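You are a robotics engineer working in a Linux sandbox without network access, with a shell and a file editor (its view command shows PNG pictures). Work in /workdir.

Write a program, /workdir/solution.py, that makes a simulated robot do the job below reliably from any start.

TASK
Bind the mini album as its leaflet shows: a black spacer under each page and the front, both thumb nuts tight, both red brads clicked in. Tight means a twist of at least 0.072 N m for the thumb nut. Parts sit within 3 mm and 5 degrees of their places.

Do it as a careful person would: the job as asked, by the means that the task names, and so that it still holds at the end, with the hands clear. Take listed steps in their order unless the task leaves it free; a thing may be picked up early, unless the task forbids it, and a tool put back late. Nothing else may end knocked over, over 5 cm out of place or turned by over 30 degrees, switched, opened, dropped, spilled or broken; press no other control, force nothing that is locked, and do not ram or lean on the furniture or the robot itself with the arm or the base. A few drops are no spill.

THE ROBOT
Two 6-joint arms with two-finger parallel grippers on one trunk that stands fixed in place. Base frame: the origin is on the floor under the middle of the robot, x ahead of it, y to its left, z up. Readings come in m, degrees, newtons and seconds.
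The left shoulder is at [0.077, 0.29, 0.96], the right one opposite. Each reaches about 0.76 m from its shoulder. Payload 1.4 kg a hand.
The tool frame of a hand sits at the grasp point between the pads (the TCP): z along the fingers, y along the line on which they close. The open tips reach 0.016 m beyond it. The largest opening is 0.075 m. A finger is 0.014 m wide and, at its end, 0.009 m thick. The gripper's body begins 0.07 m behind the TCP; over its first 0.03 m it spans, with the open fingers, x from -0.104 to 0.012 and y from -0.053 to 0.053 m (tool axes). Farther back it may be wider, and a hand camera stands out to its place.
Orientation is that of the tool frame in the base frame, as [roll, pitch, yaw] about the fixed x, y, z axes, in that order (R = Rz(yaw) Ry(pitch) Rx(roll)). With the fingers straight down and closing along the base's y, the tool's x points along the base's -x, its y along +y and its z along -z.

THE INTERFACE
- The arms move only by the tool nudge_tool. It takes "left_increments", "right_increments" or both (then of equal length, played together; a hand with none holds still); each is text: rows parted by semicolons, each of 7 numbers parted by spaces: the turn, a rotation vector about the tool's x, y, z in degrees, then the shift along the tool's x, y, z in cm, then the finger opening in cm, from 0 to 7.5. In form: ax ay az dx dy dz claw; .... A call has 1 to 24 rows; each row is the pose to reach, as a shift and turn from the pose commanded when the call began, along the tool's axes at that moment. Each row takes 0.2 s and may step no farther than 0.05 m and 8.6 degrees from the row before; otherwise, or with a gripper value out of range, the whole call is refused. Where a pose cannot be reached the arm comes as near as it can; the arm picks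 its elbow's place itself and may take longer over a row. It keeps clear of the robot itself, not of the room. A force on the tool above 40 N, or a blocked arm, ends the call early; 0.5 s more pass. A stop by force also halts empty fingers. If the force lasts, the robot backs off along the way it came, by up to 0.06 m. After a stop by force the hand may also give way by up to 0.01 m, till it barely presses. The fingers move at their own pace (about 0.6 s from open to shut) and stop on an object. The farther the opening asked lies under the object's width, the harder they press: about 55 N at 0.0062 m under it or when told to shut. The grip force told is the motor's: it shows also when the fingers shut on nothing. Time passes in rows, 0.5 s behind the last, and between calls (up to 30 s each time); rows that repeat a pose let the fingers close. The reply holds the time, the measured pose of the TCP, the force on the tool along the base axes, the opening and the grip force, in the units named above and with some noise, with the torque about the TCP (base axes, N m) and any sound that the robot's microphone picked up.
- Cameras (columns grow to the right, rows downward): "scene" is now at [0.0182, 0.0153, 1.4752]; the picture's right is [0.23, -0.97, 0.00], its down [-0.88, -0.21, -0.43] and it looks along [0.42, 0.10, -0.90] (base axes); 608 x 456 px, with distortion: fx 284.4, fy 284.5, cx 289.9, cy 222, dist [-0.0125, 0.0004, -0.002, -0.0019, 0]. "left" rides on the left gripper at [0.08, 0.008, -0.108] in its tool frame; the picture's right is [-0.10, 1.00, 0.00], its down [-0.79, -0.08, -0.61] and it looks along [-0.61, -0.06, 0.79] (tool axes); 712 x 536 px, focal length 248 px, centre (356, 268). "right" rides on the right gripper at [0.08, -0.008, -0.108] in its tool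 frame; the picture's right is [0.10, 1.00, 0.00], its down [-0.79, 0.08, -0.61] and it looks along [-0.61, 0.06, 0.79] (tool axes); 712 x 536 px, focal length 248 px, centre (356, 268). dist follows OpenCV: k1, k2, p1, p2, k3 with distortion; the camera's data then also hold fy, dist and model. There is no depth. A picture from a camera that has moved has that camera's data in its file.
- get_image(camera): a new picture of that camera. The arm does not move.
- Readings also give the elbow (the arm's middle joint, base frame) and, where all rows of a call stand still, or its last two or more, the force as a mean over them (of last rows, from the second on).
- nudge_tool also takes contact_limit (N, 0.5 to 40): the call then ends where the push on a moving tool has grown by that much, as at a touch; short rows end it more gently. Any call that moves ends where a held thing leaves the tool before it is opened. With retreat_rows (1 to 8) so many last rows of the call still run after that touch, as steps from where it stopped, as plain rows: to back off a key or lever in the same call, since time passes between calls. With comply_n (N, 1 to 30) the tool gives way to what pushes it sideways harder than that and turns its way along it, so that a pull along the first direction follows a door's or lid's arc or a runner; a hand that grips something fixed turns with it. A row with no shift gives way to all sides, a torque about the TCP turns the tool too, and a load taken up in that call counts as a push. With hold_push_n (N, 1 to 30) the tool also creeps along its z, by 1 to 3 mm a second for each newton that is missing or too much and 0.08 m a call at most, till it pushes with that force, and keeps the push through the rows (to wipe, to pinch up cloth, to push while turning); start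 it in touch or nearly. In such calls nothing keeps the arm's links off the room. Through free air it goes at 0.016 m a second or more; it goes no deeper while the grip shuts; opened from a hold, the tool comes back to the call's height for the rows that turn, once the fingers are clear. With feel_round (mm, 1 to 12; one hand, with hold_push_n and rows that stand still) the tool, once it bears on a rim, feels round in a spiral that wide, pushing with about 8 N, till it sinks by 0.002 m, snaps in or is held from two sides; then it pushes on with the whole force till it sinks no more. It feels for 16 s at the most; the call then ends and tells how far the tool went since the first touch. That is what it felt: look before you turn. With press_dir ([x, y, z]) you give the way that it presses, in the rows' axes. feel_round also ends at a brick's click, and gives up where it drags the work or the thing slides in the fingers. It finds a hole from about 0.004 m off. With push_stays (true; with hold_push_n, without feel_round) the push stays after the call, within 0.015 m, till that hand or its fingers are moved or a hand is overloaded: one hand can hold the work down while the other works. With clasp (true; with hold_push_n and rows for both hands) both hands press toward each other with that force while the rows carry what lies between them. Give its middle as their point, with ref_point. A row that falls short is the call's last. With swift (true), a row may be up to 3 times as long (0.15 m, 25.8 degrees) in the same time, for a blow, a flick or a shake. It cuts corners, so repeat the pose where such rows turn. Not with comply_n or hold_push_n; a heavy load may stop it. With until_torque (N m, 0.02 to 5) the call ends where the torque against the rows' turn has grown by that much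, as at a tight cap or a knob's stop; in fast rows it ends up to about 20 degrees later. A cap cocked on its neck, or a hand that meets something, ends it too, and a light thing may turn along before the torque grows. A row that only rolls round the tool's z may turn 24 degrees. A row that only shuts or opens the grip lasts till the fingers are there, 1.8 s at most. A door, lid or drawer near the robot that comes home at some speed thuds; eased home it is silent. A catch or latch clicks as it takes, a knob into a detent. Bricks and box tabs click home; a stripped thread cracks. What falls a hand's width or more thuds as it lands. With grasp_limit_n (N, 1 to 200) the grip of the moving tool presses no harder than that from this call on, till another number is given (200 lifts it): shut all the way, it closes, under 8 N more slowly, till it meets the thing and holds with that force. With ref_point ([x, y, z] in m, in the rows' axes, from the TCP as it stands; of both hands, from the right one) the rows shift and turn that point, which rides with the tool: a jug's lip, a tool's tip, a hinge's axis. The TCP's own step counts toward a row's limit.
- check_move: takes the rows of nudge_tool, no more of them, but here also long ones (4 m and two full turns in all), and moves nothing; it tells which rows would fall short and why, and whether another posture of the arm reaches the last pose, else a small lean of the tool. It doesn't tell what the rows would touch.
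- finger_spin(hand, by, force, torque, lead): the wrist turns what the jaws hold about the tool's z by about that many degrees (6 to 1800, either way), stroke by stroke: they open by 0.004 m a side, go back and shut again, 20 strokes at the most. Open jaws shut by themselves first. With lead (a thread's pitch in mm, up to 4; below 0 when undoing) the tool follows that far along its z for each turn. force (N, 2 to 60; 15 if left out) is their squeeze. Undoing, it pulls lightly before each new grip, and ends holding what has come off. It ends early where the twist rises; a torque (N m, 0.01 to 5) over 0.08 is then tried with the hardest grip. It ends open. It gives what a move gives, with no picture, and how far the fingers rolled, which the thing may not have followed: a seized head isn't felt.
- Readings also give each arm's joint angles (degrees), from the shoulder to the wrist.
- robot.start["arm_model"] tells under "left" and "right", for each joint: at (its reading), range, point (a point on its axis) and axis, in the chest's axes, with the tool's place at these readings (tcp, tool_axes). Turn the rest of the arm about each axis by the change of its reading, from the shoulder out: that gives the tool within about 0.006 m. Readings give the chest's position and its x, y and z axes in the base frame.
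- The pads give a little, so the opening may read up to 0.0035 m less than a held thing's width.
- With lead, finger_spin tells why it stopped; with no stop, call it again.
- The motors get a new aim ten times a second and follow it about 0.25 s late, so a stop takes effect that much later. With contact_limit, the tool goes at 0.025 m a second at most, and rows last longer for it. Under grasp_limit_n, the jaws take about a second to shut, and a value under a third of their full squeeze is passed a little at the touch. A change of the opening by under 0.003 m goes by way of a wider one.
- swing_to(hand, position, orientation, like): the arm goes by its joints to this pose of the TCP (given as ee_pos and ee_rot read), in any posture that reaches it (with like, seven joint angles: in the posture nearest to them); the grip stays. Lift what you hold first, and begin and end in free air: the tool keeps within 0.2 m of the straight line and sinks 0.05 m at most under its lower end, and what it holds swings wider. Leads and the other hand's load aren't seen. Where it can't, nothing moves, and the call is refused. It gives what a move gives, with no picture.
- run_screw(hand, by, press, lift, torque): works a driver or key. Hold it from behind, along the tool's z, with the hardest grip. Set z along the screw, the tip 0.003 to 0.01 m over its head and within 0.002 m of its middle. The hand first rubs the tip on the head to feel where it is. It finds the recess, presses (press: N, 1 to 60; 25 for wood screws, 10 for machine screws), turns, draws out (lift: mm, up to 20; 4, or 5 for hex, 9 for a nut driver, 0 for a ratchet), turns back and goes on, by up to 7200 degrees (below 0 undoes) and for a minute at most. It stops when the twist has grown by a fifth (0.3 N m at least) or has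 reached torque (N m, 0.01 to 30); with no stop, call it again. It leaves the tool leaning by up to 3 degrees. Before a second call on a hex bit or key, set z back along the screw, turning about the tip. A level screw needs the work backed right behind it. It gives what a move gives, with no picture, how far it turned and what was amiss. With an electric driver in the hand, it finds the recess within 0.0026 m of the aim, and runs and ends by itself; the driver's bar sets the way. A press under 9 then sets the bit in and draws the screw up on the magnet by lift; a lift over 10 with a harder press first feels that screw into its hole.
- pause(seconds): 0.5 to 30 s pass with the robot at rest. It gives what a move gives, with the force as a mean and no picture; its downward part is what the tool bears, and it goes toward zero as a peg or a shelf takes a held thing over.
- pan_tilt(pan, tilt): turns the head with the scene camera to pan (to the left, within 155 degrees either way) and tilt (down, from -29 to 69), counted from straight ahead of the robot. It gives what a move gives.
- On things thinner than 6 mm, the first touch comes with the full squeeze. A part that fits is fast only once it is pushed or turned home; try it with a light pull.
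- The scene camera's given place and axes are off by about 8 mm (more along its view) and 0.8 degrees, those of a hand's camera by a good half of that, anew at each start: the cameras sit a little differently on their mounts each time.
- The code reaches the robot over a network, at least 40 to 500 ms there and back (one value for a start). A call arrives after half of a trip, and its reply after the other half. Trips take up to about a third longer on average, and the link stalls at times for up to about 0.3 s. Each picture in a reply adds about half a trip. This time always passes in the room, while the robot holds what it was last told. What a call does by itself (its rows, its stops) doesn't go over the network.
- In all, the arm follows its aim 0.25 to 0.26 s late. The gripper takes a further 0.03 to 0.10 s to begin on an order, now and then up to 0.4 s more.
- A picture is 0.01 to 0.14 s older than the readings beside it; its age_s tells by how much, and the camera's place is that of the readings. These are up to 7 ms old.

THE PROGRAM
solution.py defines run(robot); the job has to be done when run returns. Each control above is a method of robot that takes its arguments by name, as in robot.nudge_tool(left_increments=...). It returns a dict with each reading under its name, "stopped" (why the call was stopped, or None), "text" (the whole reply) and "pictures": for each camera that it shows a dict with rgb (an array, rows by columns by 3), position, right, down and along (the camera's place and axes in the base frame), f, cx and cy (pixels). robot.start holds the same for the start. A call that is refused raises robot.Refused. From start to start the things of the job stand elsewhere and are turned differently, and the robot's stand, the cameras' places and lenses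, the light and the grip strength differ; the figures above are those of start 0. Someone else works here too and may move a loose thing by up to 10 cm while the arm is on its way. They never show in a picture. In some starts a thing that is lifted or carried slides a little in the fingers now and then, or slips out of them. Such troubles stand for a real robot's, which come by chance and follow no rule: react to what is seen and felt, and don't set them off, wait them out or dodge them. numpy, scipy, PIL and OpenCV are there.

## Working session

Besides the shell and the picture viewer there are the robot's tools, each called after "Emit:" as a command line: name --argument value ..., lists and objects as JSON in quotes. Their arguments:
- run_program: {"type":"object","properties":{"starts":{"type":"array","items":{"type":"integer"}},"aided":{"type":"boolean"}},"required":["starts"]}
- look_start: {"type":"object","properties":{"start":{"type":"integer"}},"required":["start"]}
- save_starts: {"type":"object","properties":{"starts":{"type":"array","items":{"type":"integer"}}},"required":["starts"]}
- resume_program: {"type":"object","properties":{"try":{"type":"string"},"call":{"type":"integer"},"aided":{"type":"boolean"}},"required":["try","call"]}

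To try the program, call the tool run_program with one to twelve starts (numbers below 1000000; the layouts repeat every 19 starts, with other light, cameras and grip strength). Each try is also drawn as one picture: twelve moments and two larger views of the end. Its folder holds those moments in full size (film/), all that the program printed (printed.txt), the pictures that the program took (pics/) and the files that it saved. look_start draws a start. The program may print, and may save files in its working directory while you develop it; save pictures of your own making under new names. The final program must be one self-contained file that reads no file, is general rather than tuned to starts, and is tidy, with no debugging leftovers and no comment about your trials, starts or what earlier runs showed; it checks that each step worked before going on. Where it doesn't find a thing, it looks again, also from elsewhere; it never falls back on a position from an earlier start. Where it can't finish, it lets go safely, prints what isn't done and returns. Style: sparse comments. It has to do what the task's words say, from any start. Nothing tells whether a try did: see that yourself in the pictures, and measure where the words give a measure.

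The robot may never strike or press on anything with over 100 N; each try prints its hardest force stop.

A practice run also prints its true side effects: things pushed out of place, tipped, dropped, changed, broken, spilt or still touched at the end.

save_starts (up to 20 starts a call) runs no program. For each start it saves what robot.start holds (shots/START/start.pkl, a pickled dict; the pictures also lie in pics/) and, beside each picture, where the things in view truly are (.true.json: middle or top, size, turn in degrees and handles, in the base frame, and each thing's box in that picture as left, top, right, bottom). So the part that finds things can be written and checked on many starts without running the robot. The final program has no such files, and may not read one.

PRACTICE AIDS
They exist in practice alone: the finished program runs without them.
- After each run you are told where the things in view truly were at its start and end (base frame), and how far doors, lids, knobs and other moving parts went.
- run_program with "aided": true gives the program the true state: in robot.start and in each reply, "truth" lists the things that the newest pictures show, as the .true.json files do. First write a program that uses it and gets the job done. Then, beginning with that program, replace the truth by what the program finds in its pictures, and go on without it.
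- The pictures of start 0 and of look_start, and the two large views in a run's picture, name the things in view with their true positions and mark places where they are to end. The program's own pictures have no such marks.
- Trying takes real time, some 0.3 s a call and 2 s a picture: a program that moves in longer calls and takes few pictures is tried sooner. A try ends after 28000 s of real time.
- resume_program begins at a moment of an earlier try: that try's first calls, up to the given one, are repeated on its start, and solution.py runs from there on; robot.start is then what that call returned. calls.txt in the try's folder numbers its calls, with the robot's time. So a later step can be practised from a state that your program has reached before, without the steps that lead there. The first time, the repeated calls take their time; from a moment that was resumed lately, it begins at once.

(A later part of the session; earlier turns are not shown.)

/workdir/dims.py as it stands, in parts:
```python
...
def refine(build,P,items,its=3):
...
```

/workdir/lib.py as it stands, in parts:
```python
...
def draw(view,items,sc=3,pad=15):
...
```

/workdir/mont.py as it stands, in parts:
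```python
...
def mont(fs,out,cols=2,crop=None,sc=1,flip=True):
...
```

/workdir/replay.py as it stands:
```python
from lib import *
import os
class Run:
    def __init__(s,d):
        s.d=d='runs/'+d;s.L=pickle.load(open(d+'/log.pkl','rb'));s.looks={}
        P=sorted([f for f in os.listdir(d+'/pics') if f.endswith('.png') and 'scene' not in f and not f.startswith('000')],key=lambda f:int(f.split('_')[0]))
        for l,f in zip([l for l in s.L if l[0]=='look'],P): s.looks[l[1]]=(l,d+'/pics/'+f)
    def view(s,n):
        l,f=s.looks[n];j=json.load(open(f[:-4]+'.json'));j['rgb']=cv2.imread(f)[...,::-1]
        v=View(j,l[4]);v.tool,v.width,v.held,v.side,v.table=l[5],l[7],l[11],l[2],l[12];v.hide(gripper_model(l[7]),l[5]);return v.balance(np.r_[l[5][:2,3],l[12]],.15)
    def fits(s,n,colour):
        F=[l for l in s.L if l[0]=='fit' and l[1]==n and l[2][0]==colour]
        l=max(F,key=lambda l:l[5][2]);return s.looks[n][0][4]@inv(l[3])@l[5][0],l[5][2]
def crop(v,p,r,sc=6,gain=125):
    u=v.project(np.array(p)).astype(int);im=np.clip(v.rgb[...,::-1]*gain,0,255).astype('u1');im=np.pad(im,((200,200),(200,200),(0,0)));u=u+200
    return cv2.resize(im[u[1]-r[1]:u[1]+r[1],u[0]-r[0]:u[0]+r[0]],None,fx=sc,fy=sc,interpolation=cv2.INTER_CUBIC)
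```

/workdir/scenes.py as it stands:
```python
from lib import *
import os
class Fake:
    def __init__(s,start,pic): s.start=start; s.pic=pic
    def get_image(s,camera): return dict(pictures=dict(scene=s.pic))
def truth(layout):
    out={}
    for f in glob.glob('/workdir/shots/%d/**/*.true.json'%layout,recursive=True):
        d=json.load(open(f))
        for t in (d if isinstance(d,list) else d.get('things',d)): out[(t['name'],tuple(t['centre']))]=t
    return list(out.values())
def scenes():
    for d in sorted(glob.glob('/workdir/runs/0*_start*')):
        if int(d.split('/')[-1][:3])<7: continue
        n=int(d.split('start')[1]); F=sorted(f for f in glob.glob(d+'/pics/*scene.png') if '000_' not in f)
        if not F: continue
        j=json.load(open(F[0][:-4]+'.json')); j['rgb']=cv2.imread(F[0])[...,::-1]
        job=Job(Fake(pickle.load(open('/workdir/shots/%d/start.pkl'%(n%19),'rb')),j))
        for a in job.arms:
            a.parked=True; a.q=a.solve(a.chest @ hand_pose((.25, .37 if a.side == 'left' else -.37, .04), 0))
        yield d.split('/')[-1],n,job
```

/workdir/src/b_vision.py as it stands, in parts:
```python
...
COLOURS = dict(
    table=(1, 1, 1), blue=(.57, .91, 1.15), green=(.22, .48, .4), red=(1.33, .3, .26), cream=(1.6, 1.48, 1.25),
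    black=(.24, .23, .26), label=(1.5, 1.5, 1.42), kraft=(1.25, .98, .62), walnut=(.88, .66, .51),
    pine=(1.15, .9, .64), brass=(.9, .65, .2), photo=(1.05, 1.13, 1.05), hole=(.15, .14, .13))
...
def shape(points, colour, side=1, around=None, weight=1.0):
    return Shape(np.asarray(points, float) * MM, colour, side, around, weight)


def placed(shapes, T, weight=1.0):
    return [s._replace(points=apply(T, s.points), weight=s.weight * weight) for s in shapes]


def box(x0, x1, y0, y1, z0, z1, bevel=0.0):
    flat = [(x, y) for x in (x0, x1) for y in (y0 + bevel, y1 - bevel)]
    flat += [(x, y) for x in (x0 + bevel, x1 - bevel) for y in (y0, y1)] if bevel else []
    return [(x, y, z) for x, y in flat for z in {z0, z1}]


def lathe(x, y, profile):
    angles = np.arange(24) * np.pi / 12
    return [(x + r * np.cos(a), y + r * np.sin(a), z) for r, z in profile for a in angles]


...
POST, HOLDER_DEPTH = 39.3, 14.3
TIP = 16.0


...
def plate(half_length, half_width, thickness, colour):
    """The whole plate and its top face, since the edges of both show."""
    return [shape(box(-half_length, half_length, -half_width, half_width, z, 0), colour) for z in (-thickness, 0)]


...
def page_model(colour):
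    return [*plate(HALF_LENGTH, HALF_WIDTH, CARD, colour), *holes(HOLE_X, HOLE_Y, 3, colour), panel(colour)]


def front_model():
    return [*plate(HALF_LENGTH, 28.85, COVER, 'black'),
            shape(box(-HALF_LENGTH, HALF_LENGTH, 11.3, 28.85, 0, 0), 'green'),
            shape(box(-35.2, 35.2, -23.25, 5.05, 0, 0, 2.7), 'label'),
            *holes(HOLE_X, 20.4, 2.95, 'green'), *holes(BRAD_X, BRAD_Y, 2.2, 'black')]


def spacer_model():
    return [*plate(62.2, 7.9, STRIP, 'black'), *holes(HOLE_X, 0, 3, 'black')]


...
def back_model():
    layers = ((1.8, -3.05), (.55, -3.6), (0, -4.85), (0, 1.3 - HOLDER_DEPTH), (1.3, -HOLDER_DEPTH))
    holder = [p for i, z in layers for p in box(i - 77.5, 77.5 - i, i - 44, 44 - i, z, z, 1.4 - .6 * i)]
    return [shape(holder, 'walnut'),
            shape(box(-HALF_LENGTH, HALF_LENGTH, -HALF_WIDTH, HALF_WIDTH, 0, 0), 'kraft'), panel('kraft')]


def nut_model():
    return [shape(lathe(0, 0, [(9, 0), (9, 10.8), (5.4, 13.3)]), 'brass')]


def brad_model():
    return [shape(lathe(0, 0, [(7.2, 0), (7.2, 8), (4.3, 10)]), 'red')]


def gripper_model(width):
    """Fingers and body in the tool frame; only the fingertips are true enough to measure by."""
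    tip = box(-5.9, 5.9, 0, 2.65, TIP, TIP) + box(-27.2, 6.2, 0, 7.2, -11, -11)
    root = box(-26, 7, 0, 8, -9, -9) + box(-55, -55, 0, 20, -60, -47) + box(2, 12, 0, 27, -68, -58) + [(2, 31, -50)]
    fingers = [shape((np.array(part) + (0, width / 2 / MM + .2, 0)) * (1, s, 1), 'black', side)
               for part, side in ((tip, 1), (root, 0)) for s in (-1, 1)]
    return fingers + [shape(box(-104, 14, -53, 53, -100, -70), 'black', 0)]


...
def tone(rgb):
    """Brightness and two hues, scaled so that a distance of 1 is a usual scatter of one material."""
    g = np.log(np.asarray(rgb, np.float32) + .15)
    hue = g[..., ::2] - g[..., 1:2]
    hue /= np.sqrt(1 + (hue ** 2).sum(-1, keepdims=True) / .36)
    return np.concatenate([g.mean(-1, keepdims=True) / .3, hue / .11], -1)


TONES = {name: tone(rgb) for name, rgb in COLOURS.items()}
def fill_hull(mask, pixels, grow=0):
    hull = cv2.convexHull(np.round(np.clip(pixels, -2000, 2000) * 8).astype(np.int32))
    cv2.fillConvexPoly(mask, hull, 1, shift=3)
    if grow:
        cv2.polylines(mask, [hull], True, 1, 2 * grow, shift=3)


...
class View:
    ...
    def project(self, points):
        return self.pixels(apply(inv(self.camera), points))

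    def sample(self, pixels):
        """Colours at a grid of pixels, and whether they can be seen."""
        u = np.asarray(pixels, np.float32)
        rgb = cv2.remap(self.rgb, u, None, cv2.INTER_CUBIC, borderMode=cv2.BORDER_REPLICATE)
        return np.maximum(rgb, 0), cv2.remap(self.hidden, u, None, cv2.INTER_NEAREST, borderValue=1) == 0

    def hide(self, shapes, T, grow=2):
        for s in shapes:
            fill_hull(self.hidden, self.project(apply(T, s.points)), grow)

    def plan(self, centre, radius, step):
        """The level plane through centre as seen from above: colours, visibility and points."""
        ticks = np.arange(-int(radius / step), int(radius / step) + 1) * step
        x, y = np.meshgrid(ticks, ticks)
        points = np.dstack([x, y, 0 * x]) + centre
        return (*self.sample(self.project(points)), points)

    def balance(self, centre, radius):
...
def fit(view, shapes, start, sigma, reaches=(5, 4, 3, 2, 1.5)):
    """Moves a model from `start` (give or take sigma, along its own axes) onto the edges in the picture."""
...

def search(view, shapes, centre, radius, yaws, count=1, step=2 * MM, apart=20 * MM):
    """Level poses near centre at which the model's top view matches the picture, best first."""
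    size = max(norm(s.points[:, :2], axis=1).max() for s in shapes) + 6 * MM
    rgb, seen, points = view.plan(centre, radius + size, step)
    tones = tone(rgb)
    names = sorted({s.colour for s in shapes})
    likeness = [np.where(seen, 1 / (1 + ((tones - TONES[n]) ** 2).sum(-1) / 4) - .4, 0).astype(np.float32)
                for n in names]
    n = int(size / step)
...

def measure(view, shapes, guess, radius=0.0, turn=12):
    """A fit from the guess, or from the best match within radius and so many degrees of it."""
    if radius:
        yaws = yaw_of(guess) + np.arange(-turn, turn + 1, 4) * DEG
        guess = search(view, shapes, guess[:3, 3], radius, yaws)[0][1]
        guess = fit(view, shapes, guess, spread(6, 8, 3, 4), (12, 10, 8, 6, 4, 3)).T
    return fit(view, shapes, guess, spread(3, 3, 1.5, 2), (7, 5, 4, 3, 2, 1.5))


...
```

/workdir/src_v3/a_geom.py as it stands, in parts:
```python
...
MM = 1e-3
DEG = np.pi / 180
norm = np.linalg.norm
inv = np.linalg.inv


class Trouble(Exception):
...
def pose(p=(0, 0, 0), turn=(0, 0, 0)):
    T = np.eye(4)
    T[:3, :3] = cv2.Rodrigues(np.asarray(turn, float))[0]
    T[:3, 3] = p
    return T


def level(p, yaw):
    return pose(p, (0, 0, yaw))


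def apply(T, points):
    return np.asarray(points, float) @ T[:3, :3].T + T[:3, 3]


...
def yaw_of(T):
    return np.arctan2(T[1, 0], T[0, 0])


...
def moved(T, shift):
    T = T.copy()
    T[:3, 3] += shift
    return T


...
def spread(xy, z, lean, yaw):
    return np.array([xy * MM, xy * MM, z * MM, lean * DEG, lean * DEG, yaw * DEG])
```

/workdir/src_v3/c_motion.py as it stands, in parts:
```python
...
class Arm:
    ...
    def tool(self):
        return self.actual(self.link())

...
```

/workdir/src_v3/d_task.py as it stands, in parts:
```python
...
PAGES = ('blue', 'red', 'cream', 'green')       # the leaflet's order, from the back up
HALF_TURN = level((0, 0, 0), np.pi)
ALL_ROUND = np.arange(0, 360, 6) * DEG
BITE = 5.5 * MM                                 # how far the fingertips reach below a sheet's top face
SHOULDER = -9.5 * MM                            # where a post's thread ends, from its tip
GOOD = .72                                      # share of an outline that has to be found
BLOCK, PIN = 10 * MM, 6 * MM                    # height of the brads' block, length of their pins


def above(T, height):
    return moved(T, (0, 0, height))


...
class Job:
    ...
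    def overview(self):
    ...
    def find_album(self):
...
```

```bash
cd /workdir && python3 - <<'EOF'
b=open('src/b_vision.py').read()
b=b.replace("blue=(.57, .91, 1.15), green=(.22, .48, .4), red=(1.33, .3, .26), cream=(1.6, 1.48, 1.25),","blue=(.63, 1, 1.25), green=(.28, .6, .51), red=(1.25, .32, .28), cream=(1.65, 1.53, 1.31),").replace("black=(.24, .23, .26)","black=(.26, .245, .275)")
open('src/b_vision.py','w').write(b)
EOF
grep -n "scout\|sight_knob\|fellow" runs/012_start11/trace.txt runs/012_start18/trace.txt runs/012_start5/trace.txt runs/012_start3/trace.txt| cut -c1-130 | head -40;  grep " red " runs/012_start11/trace.txt runs/012_start18/trace.txt runs/012_start5/trace.txt runs/012_start3/trace.txt | grep " o[0-9]" | cut -c1-70 | awk '{print $1,$3,$5,$6}' | tr '\n' ';' | cut -c1-2500
```

```text
runs/012_start11/trace.txt:194:  235   scout -> [ 568.5 -207.5  750. ] yaw 0.0 lean 0.0
runs/012_start11/trace.txt:200:  240   sight_knob -> False [ 568.5 -207.5  750. ] yaw 0.0 lean 0.0 sd [10. 10.  3.]
runs/012_start11/trace.txt:206:  247   scout -> [ 567.5 -207.5  750.6] yaw 0.0 lean 0.0
runs/012_start11/trace.txt:212:  252   sight_knob -> False [ 567.5 -207.5  750.6] yaw 0.0 lean 0.0 sd [10. 10.  3.]
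runs/012_start11/trace.txt:218:  259   scout -> [ 568.3 -207.3  750. ] yaw 0.0 lean 0.0
runs/012_start11/trace.txt:224:  264   sight_knob -> False [ 568.3 -207.3  750. ] yaw 0.0 lean 0.0 sd [10. 10.  3.]
runs/012_start18/trace.txt:236:  286   scout -> [ 571.4 -236.6  744. ] yaw 0.0 lean 0.0
runs/012_start18/trace.txt:242:  291   sight_knob -> False [ 571.4 -236.6  744. ] yaw 0.0 lean 0.0 sd [10. 10.  3.]
runs/012_start18/trace.txt:248:  298   scout -> [ 571.  -237.2  744.3] yaw 0.0 lean 0.0
runs/012_start18/trace.txt:254:  303   sight_knob -> True [ 562.4 -249.4  743.8] yaw 0.0 lean 0.0 sd [1.71 0.35 2.19]
runs/012_start18/trace.txt:256:  303   sight_fellow -> None
runs/012_start18/trace.txt:259:  306   sight_knob -> False [ 562.4 -249.4  743.8] yaw 0.0 lean 0.0 sd [1.71 0.35 2.19]
runs/012_start18/trace.txt:265:  312   scout -> [ 571.5 -236.5  744.1] yaw 0.0 lean 0.0
runs/012_start18/trace.txt:271:  317   sight_knob -> False [ 571.5 -236.5  744.1] yaw 0.0 lean 0.0 sd [10. 10.  3.]
runs/012_start5/trace.txt:407:  499   scout -> [ 598.9 -197.4  752.9] yaw 0.0 lean 0.0
runs/012_start5/trace.txt:413:  504   sight_knob -> True [ 614.8 -179.7  754.7] yaw 0.0 lean 0.0 sd [2.11 0.79 2.19]
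runs/012_start5/trace.txt:415:  504   sight_fellow -> None
runs/012_start5/trace.txt:418:  506   sight_knob -> True [ 615.9 -178.8  753.7] yaw 0.0 lean 0.0 sd [1.65 0.5  1.61]
runs/012_start5/trace.txt:421:  507   sight_knob -> True [ 616.5 -178.8  753.4] yaw 0.0 lean 0.0 sd [1.45 0.43 1.31]
runs/012_start5/trace.txt:424:  517   sight_knob -> False [ 616.5 -178.8  753.4] yaw 0.0 lean 0.0 sd [1.45 0.43 1.31]
runs/012_start5/trace.txt:431:  524   sight_knob -> True [ 619.  -180.5  753.5] yaw 0.0 lean 0.0 sd [1.26 0.39 1.25]
runs/012_start5/trace.txt:433:  524   sight_fellow -> None
runs/012_start5/trace.txt:436:  526   sight_knob -> True [ 619.6 -181.4  752.8] yaw 0.0 lean 0.0 sd [1.2  0.39 1.05]
runs/012_start5/trace.txt:439:  528   sight_knob -> True [ 619.4 -181.6  752.3] yaw 0.0 lean 0.0 sd [1.16 0.39 0.91]
runs/012_start5/trace.txt:442:  531   sight_knob -> False [ 619.4 -181.6  752.3] yaw 0.0 lean 0.0 sd [1.16 0.39 0.91]
runs/012_start5/trace.txt:449:  536   sight_knob -> True [ 623.2 -183.4  752.5] yaw 0.0 lean 0.0 sd [0.98 0.34 0.94]
runs/012_start5/trace.txt:451:  536   sight_fellow -> None
runs/012_start5/trace.txt:454:  540   sight_knob -> True [ 623.4 -183.   752.9] yaw 0.0 lean 0.0 sd [0.99 0.35 0.85]
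runs/012_start5/trace.txt:457:  542   sight_knob -> True [ 623.8 -183.2  752.8] yaw 0.0 lean 0.0 sd [1.   0.35 0.77]
runs/012_start5/trace.txt:460:  552   sight_knob -> False [ 623.8 -183.2  752.8] yaw 0.0 lean 0.0 sd [1.   0.35 0.77]
runs/012_start5/trace.txt:467:  558   sight_knob -> True [ 624.8 -190.8  755. ] yaw 0.0 lean 0.0 sd [0.88 0.3  0.83]
runs/012_start5/trace.txt:469:  558   sight_fellow -> None
runs/012_start5/trace.txt:472:  560   sight_knob -> True [ 625.1 -192.1  754.3] yaw 0.0 lean 0.0 sd [0.9  0.32 0.77]
runs/012_start5/trace.txt:475:  562   sight_knob -> True [ 625.4 -192.7  754.7] yaw 0.0 lean 0.0 sd [0.93 0.33 0.72]
runs/012_start5/trace.txt:478:  569   sight_knob -> True [ 623.9 -193.9  751.6] yaw 0.0 lean 0.0 sd [0.94 0.33 0.71]
runs/012_start5/trace.txt:486:  579   sight_knob -> True [ 626.8 -195.1  752.1] yaw 0.0 lean 0.0 sd [0.83 0.3  0.79]
runs/012_start5/trace.txt:488:  579   sight_fellow -> None
runs/012_start5/trace.txt:491:  582   sight_knob -> True [ 627.1 -194.5  752.3] yaw 0.0 lean 0.0 sd [0.86 0.31 0.76]
runs/012_start5/trace.txt:494:  584   sight_knob -> True [ 627.2 -194.9  751.5] yaw 0.0 lean 0.0 sd [0.9  0.32 0.7 ]
runs/012_start5/trace.txt:497:  589   sight_knob -> False [ 627.2 -194.9  751.5] yaw 0.0 lean 0.0 sd [0.9  0.32 0.7 ]
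runs/012_start11/trace.txt: o040 0.74 31;runs/012_start11/trace.txt: o041 0.35 26;runs/012_start11/trace.txt: o042 0.65 31;runs/012_start11/trace.txt: o043 0.17 36;runs/012_start11/trace.txt: o044 0.67 15;runs/012_start11/trace.txt: o045 0.26 27;runs/012_start18/trace.txt: o048 0.54 37;runs/012_start18/trace.txt: o049 0.36 33;runs/012_start18/trace.txt: o050 0.57 37;runs/012_start18/trace.txt: o051 0.58 33;runs/012_start18/trace.txt: o052 0.33 39;runs/012_start18/trace.txt: o053 0.36 33;runs/012_start18/trace.txt: o054 0.59 37;runs/012_start18/trace.txt: o055 0.18 33;runs/012_start5/trace.txt: o080 0.71 34;runs/012_start5/trace.txt: o081 0.63 27;runs/012_start5/trace.txt: o082 0.33 39;runs/012_start5/trace.txt: o083 0.68 31;runs/012_start5/trace.txt: o084 0.82 33;runs/012_start5/trace.txt: o085 0.18 34;runs/012_start5/trace.txt: o086 0.7 30;runs/012_start5/trace.txt: o087 0.35 46;runs/012_start5/trace.txt: o088 0.69 32;runs/012_start5/trace.txt: o089 0.67 33;runs/012_start5/trace.txt: o090 0.29 34;runs/012_start5/trace.txt: o091 0.63 30;runs/012_start5/trace.txt: o092 0.33 45;runs/012_start5/trace.txt: o093 0.59 32;runs/012_start5/trace.txt: o094 0.59 32;runs/012_start5/trace.txt: o095 0.12 33;runs/012_start5/trace.txt: o096 0.53 30;runs/012_start5/trace.txt: o097 0.53 36;runs/012_start5/trace.txt: o098 0.59 32;runs/012_start5/trace.txt: o099 0.64 33;runs/012_start5/trace.txt: o100 0.58 33;runs/012_start5/trace.txt: o101 0.7 30;runs/012_start5/trace.txt: o102 0.32 44;runs/012_start5/trace.txt: o103 0.61 31;runs/012_start5/trace.txt: o104 0.62 32;runs/012_start5/trace.txt: o105 0.18 33;runs/012_start3/trace.txt: o080 0.99 354;runs/012_start3/trace.txt: o081 0.95 364;runs/012_start3/trace.txt: o082 0.85 338;runs/012_start3/trace.txt: o083 0.92 336;runs/012_start3/trace.txt: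 o084 0.85 338;runs/012_start3/trace.txt: o085 0.79 335;runs/012_start3/trace.txt: o086 0.8 338;runs/012_start3/trace.txt: o087 0.8 335;runs/012_start3/trace.txt: o088 0.79 335;runs/012_start3/trace.txt: o089 0.8 335;runs/012_start3/trace.txt: o090 0.8 349;runs/012_start3/trace.txt: o092 0.93 315;runs/012_start3/trace.txt: o213 0.57 14;
```

```bash
cd /workdir && cat > an43.py <<'EOF'
from replay import *
from dims import refine
def build(hl=40,w=14,h=10,px=25,r=7.2,hh=8,r2=4.3,top=10):
    return [shape(box(-hl,hl,-w,w,-h,0),'pine'),shape(box(-hl,hl,-w,w,0,0),'pine')]+[shape(lathe(s*px,0,[(r,0),(r,hh),(r2,top)]),'red') for s in (-1,1)]
items=[];ims=[]
for d,n in (('012_start11',40),('012_start18',48),('012_start5',80),('012_start0',206),('012_start3',213),('012_start0',207)):
    r=Run(d);v=r.view(n)
    F=search(v,build(),np.r_[v.tool[:2,3],v.table+.012],.36,ALL_ROUND[:30],4)
    fits=[fit(v,build(),above(T,-2*MM),spread(8,3,.5,5),(6,4,3,2,1.5)) for s,T in F]
    print(d,[(round(s,2),round(f.score,2),f.seen,np.round(f.T[:3,3]*1000).tolist()) for (s,T),f in zip(F,fits)])
    f=fits[0]; ims.append(draw(v,[(build(),f.T)],6)[::-1,::-1])
    if f.score>.6: items.append([v,f.T,spread(8,3,.5,5)])
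mont(ims,'v/a.png',3,flip=False)
refine(build,dict(hl=40,w=14,h=10,px=25,r=7.2,hh=8,r2=4.3,top=10),items)
EOF
python3 an43.py
```

```text
012_start11 [(np.float64(0.33), np.float64(0.28), 120, [498.0, 39.0, 750.0]), (np.float64(0.28), np.float64(0.39), 111, [467.0, 74.0, 750.0]), (np.float64(0.27), np.float64(0.42), 106, [514.0, 51.0, 751.0]), (np.float64(0.27), np.float64(0.5), 179, [577.0, -168.0, 749.0])]
012_start18 [(np.float64(0.32), np.float64(0.26), 116, [483.0, 61.0, 745.0]), (np.float64(0.3), np.float64(0.35), 150, [420.0, 134.0, 740.0]), (np.float64(0.27), np.float64(0.43), 103, [452.0, 96.0, 745.0]), (np.float64(0.27), np.float64(0.35), 109, [497.0, 76.0, 746.0])]
012_start5 [(np.float64(0.31), np.float64(0.45), 108, [511.0, 50.0, 755.0]), (np.float64(0.26), np.float64(0.64), 123, [550.0, 18.0, 752.0]), (np.float64(0.25), np.float64(0.51), 100, [525.0, 67.0, 755.0]), (np.float64(0.24), np.float64(0.46), 213, [566.0, -199.0, 749.0])]
012_start0 [(np.float64(0.28), np.float64(0.5), 145, [496.0, 17.0, 773.0]), (np.float64(0.28), np.float64(0.32), 126, [523.0, 36.0, 770.0]), (np.float64(0.27), np.float64(0.38), 147, [479.0, 37.0, 774.0]), (np.float64(0.27), np.float64(0.33), 192, [492.0, -154.0, 773.0])]
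012_start3 [(np.float64(0.29), np.float64(0.48), 141, [522.0, 31.0, 764.0]), (np.float64(0.29), np.float64(0.28), 218, [482.0, -147.0, 763.0]), (np.float64(0.27), np.float64(0.23), 187, [564.0, -165.0, 764.0]), (np.float64(0.27), np.float64(0.46), 139, [511.0, 46.0, 763.0])]
012_start0 [(np.float64(0.32), np.float64(0.94), 335, [625.0, -32.0, 772.0]), (np.float64(0.25), np.float64(0.16), 353, [613.0, -47.0, 772.0]), (np.float64(0.2), np.float64(0.3), 274, [607.0, -21.0, 768.0]), (np.float64(0.19), np.float64(0.22), 355, [629.0, -59.0, 769.0])]
0.431 {'hl': 40.04, 'w': 14.56, 'h': 9.64, 'px': 25.07, 'r': 7.23, 'hh': 8.19, 'r2': 4.76, 'top': 9.84}
0.356 {'hl': 40.05, 'w': 14.92, 'h': 9.56, 'px': 25.09, 'r': 7.24, 'hh': 8.19, 'r2': 4.73, 'top': 9.87}
0.344 {'hl': 40.0, 'w': 15.19, 'h': 9.46, 'px': 25.07, 'r': 7.23, 'hh': 8.15, 'r2': 4.76, 'top': 9.86}
```

View /workdir/v/a.png

```text
read_image /workdir/v/a.png failed: ret.returncode=1, ret.stderr=b'convert: the picture is 4140x1164 pixels; each side may be at most 4096\n'
```

```bash
cd /workdir && cat > an44.py <<'EOF'
from replay import *
ims=[]
for d,n in (('012_start11',40),('012_start18',48),('012_start0',206),('012_start3',213)):
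    r=Run(d);v=r.view(n); ims.append(np.clip(v.rgb[...,::-1]*125,0,255).astype('u1')[::-1,::-1][236:,130:580])
mont(ims,'v/a.png',2,sc=2,flip=False)
EOF
python3 an44.py
```

```text
(no output)
```

View /workdir/v/a.png

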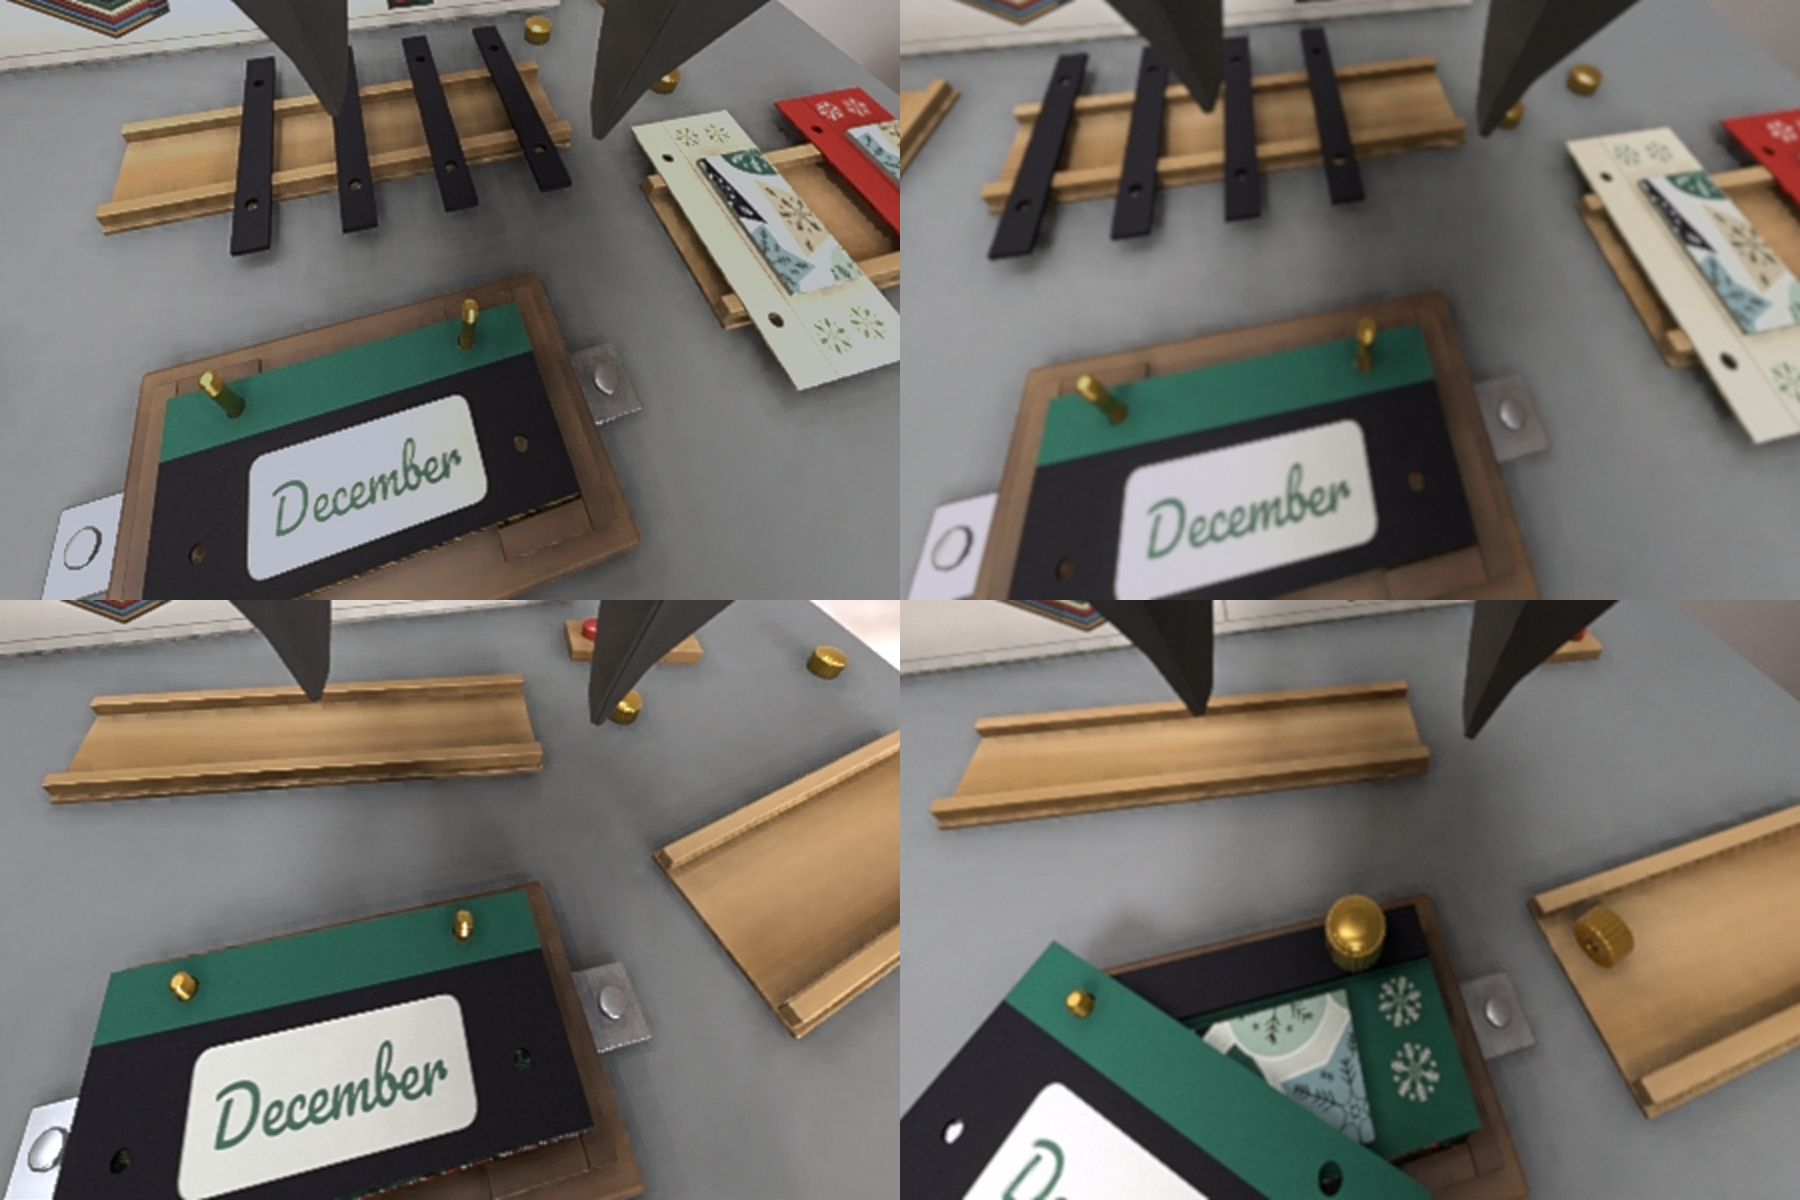

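```bash
cd /workdir && python3 - <<'EOF'
b=open('src/b_vision.py').read()
old=b[b.index("def search(view"):b.index("def measure(view")]
new='''def paint(shapes, yaw, step, n):
    """A model's top view, 2n + 1 cells wide: a mask for each of its colours, and one for what borders on them."""
    top = np.full((2 * n + 1, 2 * n + 1), -1)
    for k, s in enumerate(shapes):
        mask = np.zeros(top.shape, np.uint8)
        fill_hull(mask, apply(level((0, 0, 0), yaw), s.points)[:, :2] / step + n)
        top[mask > 0] = k
    names = sorted({s.colour for s in shapes if s.side > 0})
    masks = {name: np.isin(top, [k for k, s in enumerate(shapes) if s.colour == name]) for name in names}
    body = sum(masks.values()).astype(np.uint8)
    return masks, cv2.dilate(body, np.ones((5, 5), np.uint8)) - body


def search(view, shapes, centre, radius, yaws, count=1, step=2 * MM, apart=20 * MM):
    """Level poses near centre at which the model's top view matches the picture, best first."""
    size = max(norm(s.points[:, :2], axis=1).max() for s in shapes) + 6 * MM
    rgb, seen, points = view.plan(centre, radius + size, step)
    tones = tone(rgb)
    likeness = {name: np.where(seen, 1 / (1 + (((tones - TONES[name]) * (.8, 1, 1)) ** 2).sum(-1) / 4) - .4, 0).astype(np.float32)
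                for name in {s.colour for s in shapes if s.side > 0}}
    best, best_yaw = np.full(seen.shape, -9.0), np.zeros(seen.shape)
    for yaw in yaws:
        masks, rim = paint(shapes, yaw, step, int(size / step))
        whole = sum(np.sqrt(mask.sum()) for mask in masks.values())
        total = 0
        for name, mask in masks.items():
            kernel = mask / np.sqrt(max(mask.sum(), 1)) / whole - .4 * rim / rim.sum() * (name == shapes[0].colour)
            total = total + cv2.filter2D(likeness[name], -1, kernel.astype(np.float32), borderType=cv2.BORDER_CONSTANT)
        best_yaw[total > best] = yaw
        best = np.maximum(best, total)
    best[norm(points - centre, axis=-1) > radius] = -9
    found = []
    for _ in range(count):
        k = np.unravel_index(best.argmax(), best.shape)
        found.append((best[k], level(points[k], best_yaw[k])))
        best[norm(points - points[k], axis=-1) < apart] = -9
    return found


def agreement(view, shapes, T):
    """The share of its area in which the picture bears out a model's colour, for the worst of its colours."""
    n = int(max(norm(s.points[:, :2], axis=1).max() for s in shapes) / MM) + 1
    shares = [1.0]
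    for name, mask in paint(shapes, 0, MM, n)[0].items():
        y, x = np.nonzero(cv2.erode(mask.astype(np.uint8), np.ones((5, 5), np.uint8)))
        height = max(s.points[:, 2].max() for s in shapes if s.colour == name)
        rgb, seen = view.sample(view.project(apply(T, np.c_[(x - n) * MM, (y - n) * MM, 0 * x + .7 * height]))[None])
        shares.append(np.mean(norm((tone(rgb[seen]) - TONES[name]) * (.5, 1, 1), axis=-1) < 1.8) if seen.any() else 0)
    return min(shares)


def spot(view, shapes, centre, radius, count):
    """Places where a thing may lie, each with its merit, best first."""
    size = np.ptp(shapes[0].points, axis=0)
    lift = shapes[0].points[:, 2].max() / 2
    places = []
    for score, T in search(view, shapes, centre + (0, 0, lift), radius, ALL_ROUND if size[0] > 1.5 * size[1] else [0], count, apart=34 * MM):
        found = fit(view, shapes, moved(T, (0, 0, -lift)), spread(5, 2, .3, 4), (4, 3, 2, 1.5))
        places.append((score * found.score * agreement(view, shapes, found.T), found.T))
    return sorted(places, key=lambda place: -place[0])


'''
b=b.replace(old,new)
b=b.replace('''def gripper_model(width):''','''def block_model(brads):
    pegs = [s for x in (-BLOCK_X, BLOCK_X)[:brads] for s in placed(brad_model(), pose((x * MM, 0, 0)))]
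    return plate(40, 15, BLOCK, 'pine') + pegs


def gripper_model(width):''').replace("(7.2, 0), (7.2, 8), (4.3, 10)","(7.2, 0), (7.2, 8.1), (4.7, 9.9)").replace("TIP = 16.0\n","BLOCK, BLOCK_X, PIN = 10.0, 25.0, 6.0\nTIP = 16.0\n")
open('src/b_vision.py','w').write(b)
a=open('src/a_geom.py').read()
a=a.replace("inv = np.linalg.inv\n","inv = np.linalg.inv\nALL_ROUND = np.arange(0, 360, 6) * DEG\n")
open('src/a_geom.py','w').write(a)
d=open('src/d_task.py').read()
d=d.replace("ALL_ROUND = np.arange(0, 360, 6) * DEG\n","").replace("BLOCK, PIN = 10 * MM, 6 * MM                    # height of the brads' block, length of their pins\n","")
open('src/d_task.py','w').write(d)
EOF
cat > an45.py <<'EOF'
from scenes import *
import time
done=set()
for name,n,job in scenes():
    if n in done: continue
    done.add(n)
    job.find_album(); view=job.overview().balance(job.album[:3,3],.25)
    view.hide(back_model()[:1], job.album)
    sh=job.album[:3,3]-(.377,-.026,.76); Tr=truth(n%19)
    print(name,sh*1000,round(yaw_of(job.album)/DEG))
    t0=time.time()
    for nm,m,k,z in [('front',front_model(),1,0)]+[(c,page_model(c),1,0) for c in PAGES]+[('spacer',spacer_model(),5,0),('nut',nut_model(),2,-14.3),('block',block_model(2),1,-4.3),('block1',block_model(1),1,-4.3)]:
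        P=spot(view,m,job.album[:3,3]+(0,0,z*MM),.45,k+3)
        def near(T):
            t=min(Tr,key=lambda t:norm((np.array(t['centre'])+sh-T[:3,3])[:2])); return '%s%d'%(t['name'].split()[-1][:2],norm((np.array(t['centre'])+sh-T[:3,3])[:2])*1000)
        print('  ',nm,' '.join('%.2f:%s'%(s,near(T)) for s,T in P[:k+2]),end=' |')
    print(time.time()-t0)
EOF
python3 an45.py
```

```text
008_start9 [-19.19  -9.41  18.92] -45
   front 0.32:fr1 0.06:fr41 0.03:fr51 |   blue 0.38:pa1 0.07:re20 0.06:pa38 |   red 0.43:pa1 0.08:pa39 0.03:pa43 |   cream 0.42:pa1 0.20:pa41 0.09:pa26 |   green 0.16:pa1 0.07:pa46 0.06:fr1 |   spacer 0.25:st1 0.24:st1 0.24:st0 0.23:st0 0.23:st0 0.12:pa326 0.12:pa353 |   nut 0.05:nu3 0.05:nu2 0.04:st23 0.02:pa47 |   block 0.27:br22 0.00:st23 0.00:st23 |   block1 0.25:br22 0.14:pa39 0.00:st24 |25.424893379211426
009_start0 [-12.43  -0.28  16.8 ] -45
   front 0.34:fr2 0.08:fr41 0.03:fr56 |   blue 0.40:pa1 0.09:re29 0.08:pa41 |   red 0.44:pa2 0.08:pa42 0.03:pa34 |   cream 0.41:pa1 0.17:fr131 0.10:nu95 |   green 0.20:pa1 0.08:pa44 0.06:fr2 |   spacer 0.32:st0 0.30:st0 0.30:st1 0.29:st0 0.28:st1 0.12:st25 0.11:st37 |   nut 0.18:nu5 0.14:nu2 0.03:st30 0.02:pa40 |   block 0.23:br23 0.00:st23 0.00:st23 |   block1 0.23:br24 0.13:pa43 0.00:st24 |31.249459743499756
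009_start12 [-13.78  20.59   9.55] -45
   front 0.29:fr1 0.07:fr39 0.03:fr50 |   blue 0.39:pa0 0.10:re33 0.06:pa38 |   red 0.38:pa4 0.09:pa42 0.04:pa38 |   cream 0.38:pa2 0.11:st159 0.09:fr193 |   green 0.19:pa1 0.08:pa44 0.06:fr1 |   spacer 0.27:st1 0.27:st1 0.26:st1 0.25:st2 0.24:st2 0.11:st40 0.10:pa335 |   nut 0.19:nu3 0.17:nu6 0.05:st149 0.05:st175 |   block 0.28:br21 0.00:st23 0.00:st23 |   block1 0.25:br21 0.14:pa43 0.00:re11 |29.721883535385132
009_start3 [5.2  9.19 7.5 ] -45
   front 0.40:fr3 0.05:fr44 0.01:fr56 |   blue 0.44:pa1 0.07:re33 0.05:pa38 |   red 0.47:pa2 0.07:pa41 0.03:pa44 |   cream 0.44:pa1 0.08:st162 0.06:st152 |   green 0.22:pa2 0.07:fr3 0.05:fr43 |   spacer 0.33:st3 0.32:st2 0.31:st2 0.30:st2 0.29:st0 0.12:st36 0.11:st26 |   nut 0.22:nu0 0.16:nu2 0.03:st182 0.01:st23 |   block 0.28:br23 0.00:re8 0.00:st21 |   block1 0.25:br24 0.00:re1 0.00:st22 |31.89512324333191
009_start7 [-5.17  3.    3.13] -44
   front 0.37:fr3 0.07:fr37 0.02:fr45 |   blue 0.38:pa1 0.07:re28 0.07:pa40 |   red 0.47:pa3 0.08:pa37 0.03:pa37 |   cream 0.45:pa2 0.18:pa37 0.11:st260 |   green 0.22:pa3 0.07:fr3 0.05:fr37 |   spacer 0.33:st2 0.30:st1 0.30:st1 0.28:st3 0.27:st2 0.13:st24 0.09:re319 |   nut 0.26:nu1 0.22:nu2 0.04:st187 0.03:pa49 |   block 0.28:br24 0.00:re8 0.00:st24 |   block1 0.24:br24 0.12:pa42 0.00:re8 |31.2196147441864
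012_start11 [ 4.27 -8.44 -5.24] -45
   front 0.31:fr3 0.07:fr36 0.02:fr54 |   blue 0.36:pa1 0.07:pa42 0.05:pa38 |   red 0.37:pa2 0.08:pa38 0.02:pa37 |   cream 0.38:pa1 0.11:fr238 0.09:fr171 |   green 0.17:pa3 0.05:fr3 0.04:fr36 |   spacer 0.19:st2 0.17:st1 0.17:st0 0.17:st1 0.16:st1 0.10:st45 0.05:pa353 |   nut 0.07:nu0 0.07:nu2 0.04:st23 0.03:pa47 |   block 0.25:br23 0.00:pa41 0.00:pa408 |   block1 0.15:br23 0.00:pa42 0.00:pa408 |32.509422063827515
012_start18 [-14.36   6.41  -7.41] -45
   front 0.33:fr2 0.05:fr60 0.04:fr42 |   blue 0.38:pa1 0.13:re34 0.07:pa41 |   red 0.42:pa5 0.07:pa44 0.03:pa38 |   cream 0.38:pa3 0.12:st149 0.12:fr145 |   green 0.15:pa2 0.10:pa47 0.05:fr2 |   spacer 0.29:st1 0.27:st0 0.25:st2 0.24:st0 0.23:st0 0.10:st40 0.08:pa320 |   nut 0.18:nu3 0.15:nu5 0.05:pa46 0.04:st29 |   block 0.28:br19 0.00:st24 0.00:st24 |   block1 0.25:br18 0.14:pa44 0.00:re4 |31.362651586532593
012_start4 [ 8.37  1.97 22.58] -44
   front 0.32:fr3 0.04:fr38 0.01:fr47 |   blue 0.43:pa1 0.07:pa41 0.06:re36 |   red 0.44:pa1 0.08:pa39 0.03:pa47 |   cream 0.43:pa1 0.21:pa41 0.13:st211 |   green 0.25:pa3 0.05:fr3 0.05:re3 |   spacer 0.30:st0 0.29:st1 0.27:st0 0.25:st0 0.23:st0 0.11:st34 0.09:st31 |   nut 0.24:nu2 0.20:nu1 0.05:st151 0.05:st185 |   block 0.24:br24 0.00:pa43 0.00:re2 |   block1 0.21:br23 0.00:pa43 0.00:re2 |32.337870359420776
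012_start5 [ 1.89 -3.19 -4.77] -46
   front 0.31:fr4 0.02:fr43 0.02:fr43 |   blue 0.42:pa1 0.08:re31 0.08:pa41 |   red 0.42:pa3 0.07:pa37 0.03:pa43 |   cream 0.40:pa2 0.13:st168 0.11:br165 |   green 0.18:pa2 0.06:fr4 0.04:fr43 |   spacer 0.25:st3 0.25:st2 0.25:st1 0.25:st2 0.22:st2 0.12:st26 0.12:pa326 |   nut 0.17:nu4 0.12:nu2 0.04:st25 0.04:st27 |   block 0.25:br23 0.00:re2 0.00:st21 |   block1 0.24:br24 0.15:pa40 0.00:re3 |30.634536743164062
```

```bash
cd /workdir && cat > an46.py <<'EOF'
from scenes import *
done=set();ims=[]
for name,n,job in scenes():
    if n in done: continue
    done.add(n)
    job.survey=lambda *a:None
    job.find_album(); view=job.overview().balance(job.album[:3,3],.25)
    view.hide(back_model()[:1], job.album)
    sh=job.album[:3,3]-(.377,-.026,.76); Tr=truth(n%19)
    out=[]
    for score,T in search(view,nut_model(),job.album[:3,3]+(0,0,-.008),.45,[0],4,apart=34*MM):
        f=fit(view,nut_model(),above(T,-6.6*MM),spread(5,2,.3,4),(4,3,2,1.5))
        rgb,_=view.sample(view.project(apply(f.T,np.array(lathe(0,0,[(2,9),(5,9)]))*MM))[None])
        out.append('%.2f %.2f %.2f %s'%(score,f.score,agreement(view,nut_model(),f.T),np.median(rgb[0],0)))
        if len(out)<3: ims.append(crop(view,apply(f.T,(0,0,.007)),(12,12),8))
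    print(name,' | '.join(out))
mont(ims,'v/a.png',6,flip=False)
EOF
python3 an46.py
```

```text
Traceback (most recent call last):
  File "/workdir/an46.py", line 15, in <module>
    if len(out)<3: ims.append(crop(view,apply(f.T,(0,0,.007)),(12,12),8))
                              ^^^^
NameError: name 'crop' is not defined
```

View /workdir/v/a.png

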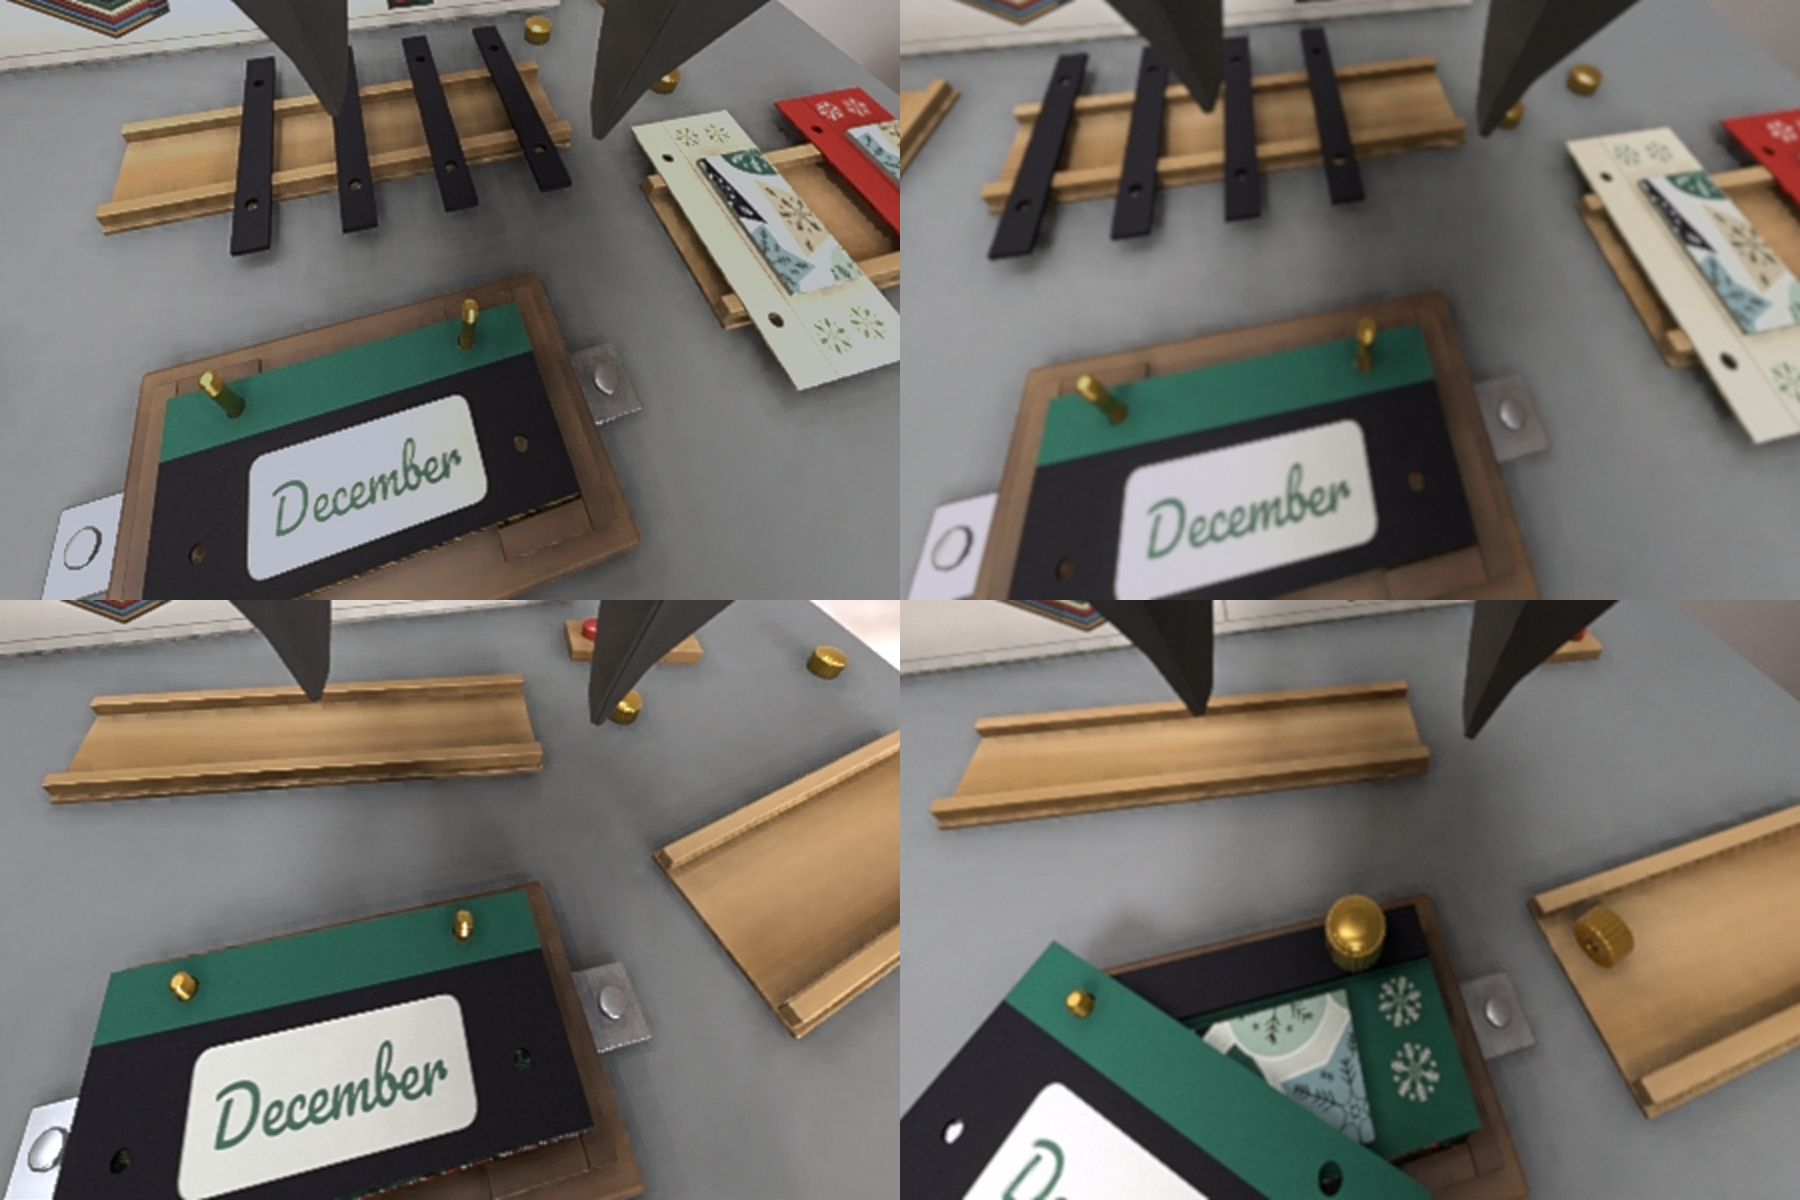

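```bash
cd /workdir && sed -i 's/^from scenes import \*/from scenes import *\nfrom replay import crop/' an46.py && python3 an46.py
```

```text
008_start9 0.14 1.00 0.38 [1.17 0.99 0.66] | 0.14 1.00 0.38 [1.36 1.15 0.78] | 0.11 0.64 0.36 [0.93 0.7  0.45] | 0.09 0.79 0.13 [1.01 0.78 0.53]
009_start0 0.25 0.93 0.76 [1.53 1.27 0.74] | 0.24 0.86 0.69 [1.44 1.23 0.73] | 0.11 0.57 0.20 [0.88 0.67 0.46] | 0.11 0.50 0.30 [0.85 0.67 0.49]
009_start12 0.27 1.00 0.70 [1.18 0.96 0.59] | 0.25 1.00 0.65 [1.06 0.89 0.58] | 0.12 0.79 0.42 [1.02 0.8  0.54] | 0.12 0.71 0.52 [0.61 0.5  0.31]
009_start3 0.27 1.00 0.81 [1.05 0.83 0.47] | 0.24 1.00 0.66 [1.17 0.99 0.62] | 0.11 0.43 0.27 [1.04 0.81 0.58] | 0.10 0.79 0.44 [0.57 0.47 0.3 ]
009_start7 0.34 1.00 0.74 [1.2  0.99 0.55] | 0.31 1.00 0.72 [1.03 0.82 0.43] | 0.12 0.64 0.18 [0.95 0.71 0.48] | 0.12 0.71 0.50 [0.6  0.48 0.3 ]
012_start11 0.18 0.86 0.48 [1.3  1.13 0.81] | 0.15 0.93 0.43 [1.19 1.02 0.69] | 0.13 0.57 0.49 [0.91 0.69 0.45] | 0.11 0.71 0.39 [0.98 0.75 0.51]
012_start18 0.26 1.00 0.70 [1.05 0.85 0.5 ] | 0.25 1.00 0.57 [1.23 1.07 0.71] | 0.13 0.93 0.43 [0.93 0.71 0.46] | 0.12 0.71 0.48 [0.9  0.68 0.42]
012_start4 0.30 1.00 0.80 [1.2  0.94 0.51] | 0.28 1.00 0.70 [1.22 1.   0.54] | 0.14 0.71 0.64 [0.72 0.59 0.36] | 0.12 0.79 0.55 [0.69 0.58 0.36]
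012_start5 0.24 1.00 0.70 [1.25 1.04 0.68] | 0.21 1.00 0.57 [1.15 0.95 0.58] | 0.13 0.64 0.53 [0.79 0.58 0.35] | 0.12 0.71 0.45 [0.93 0.7  0.46]
```

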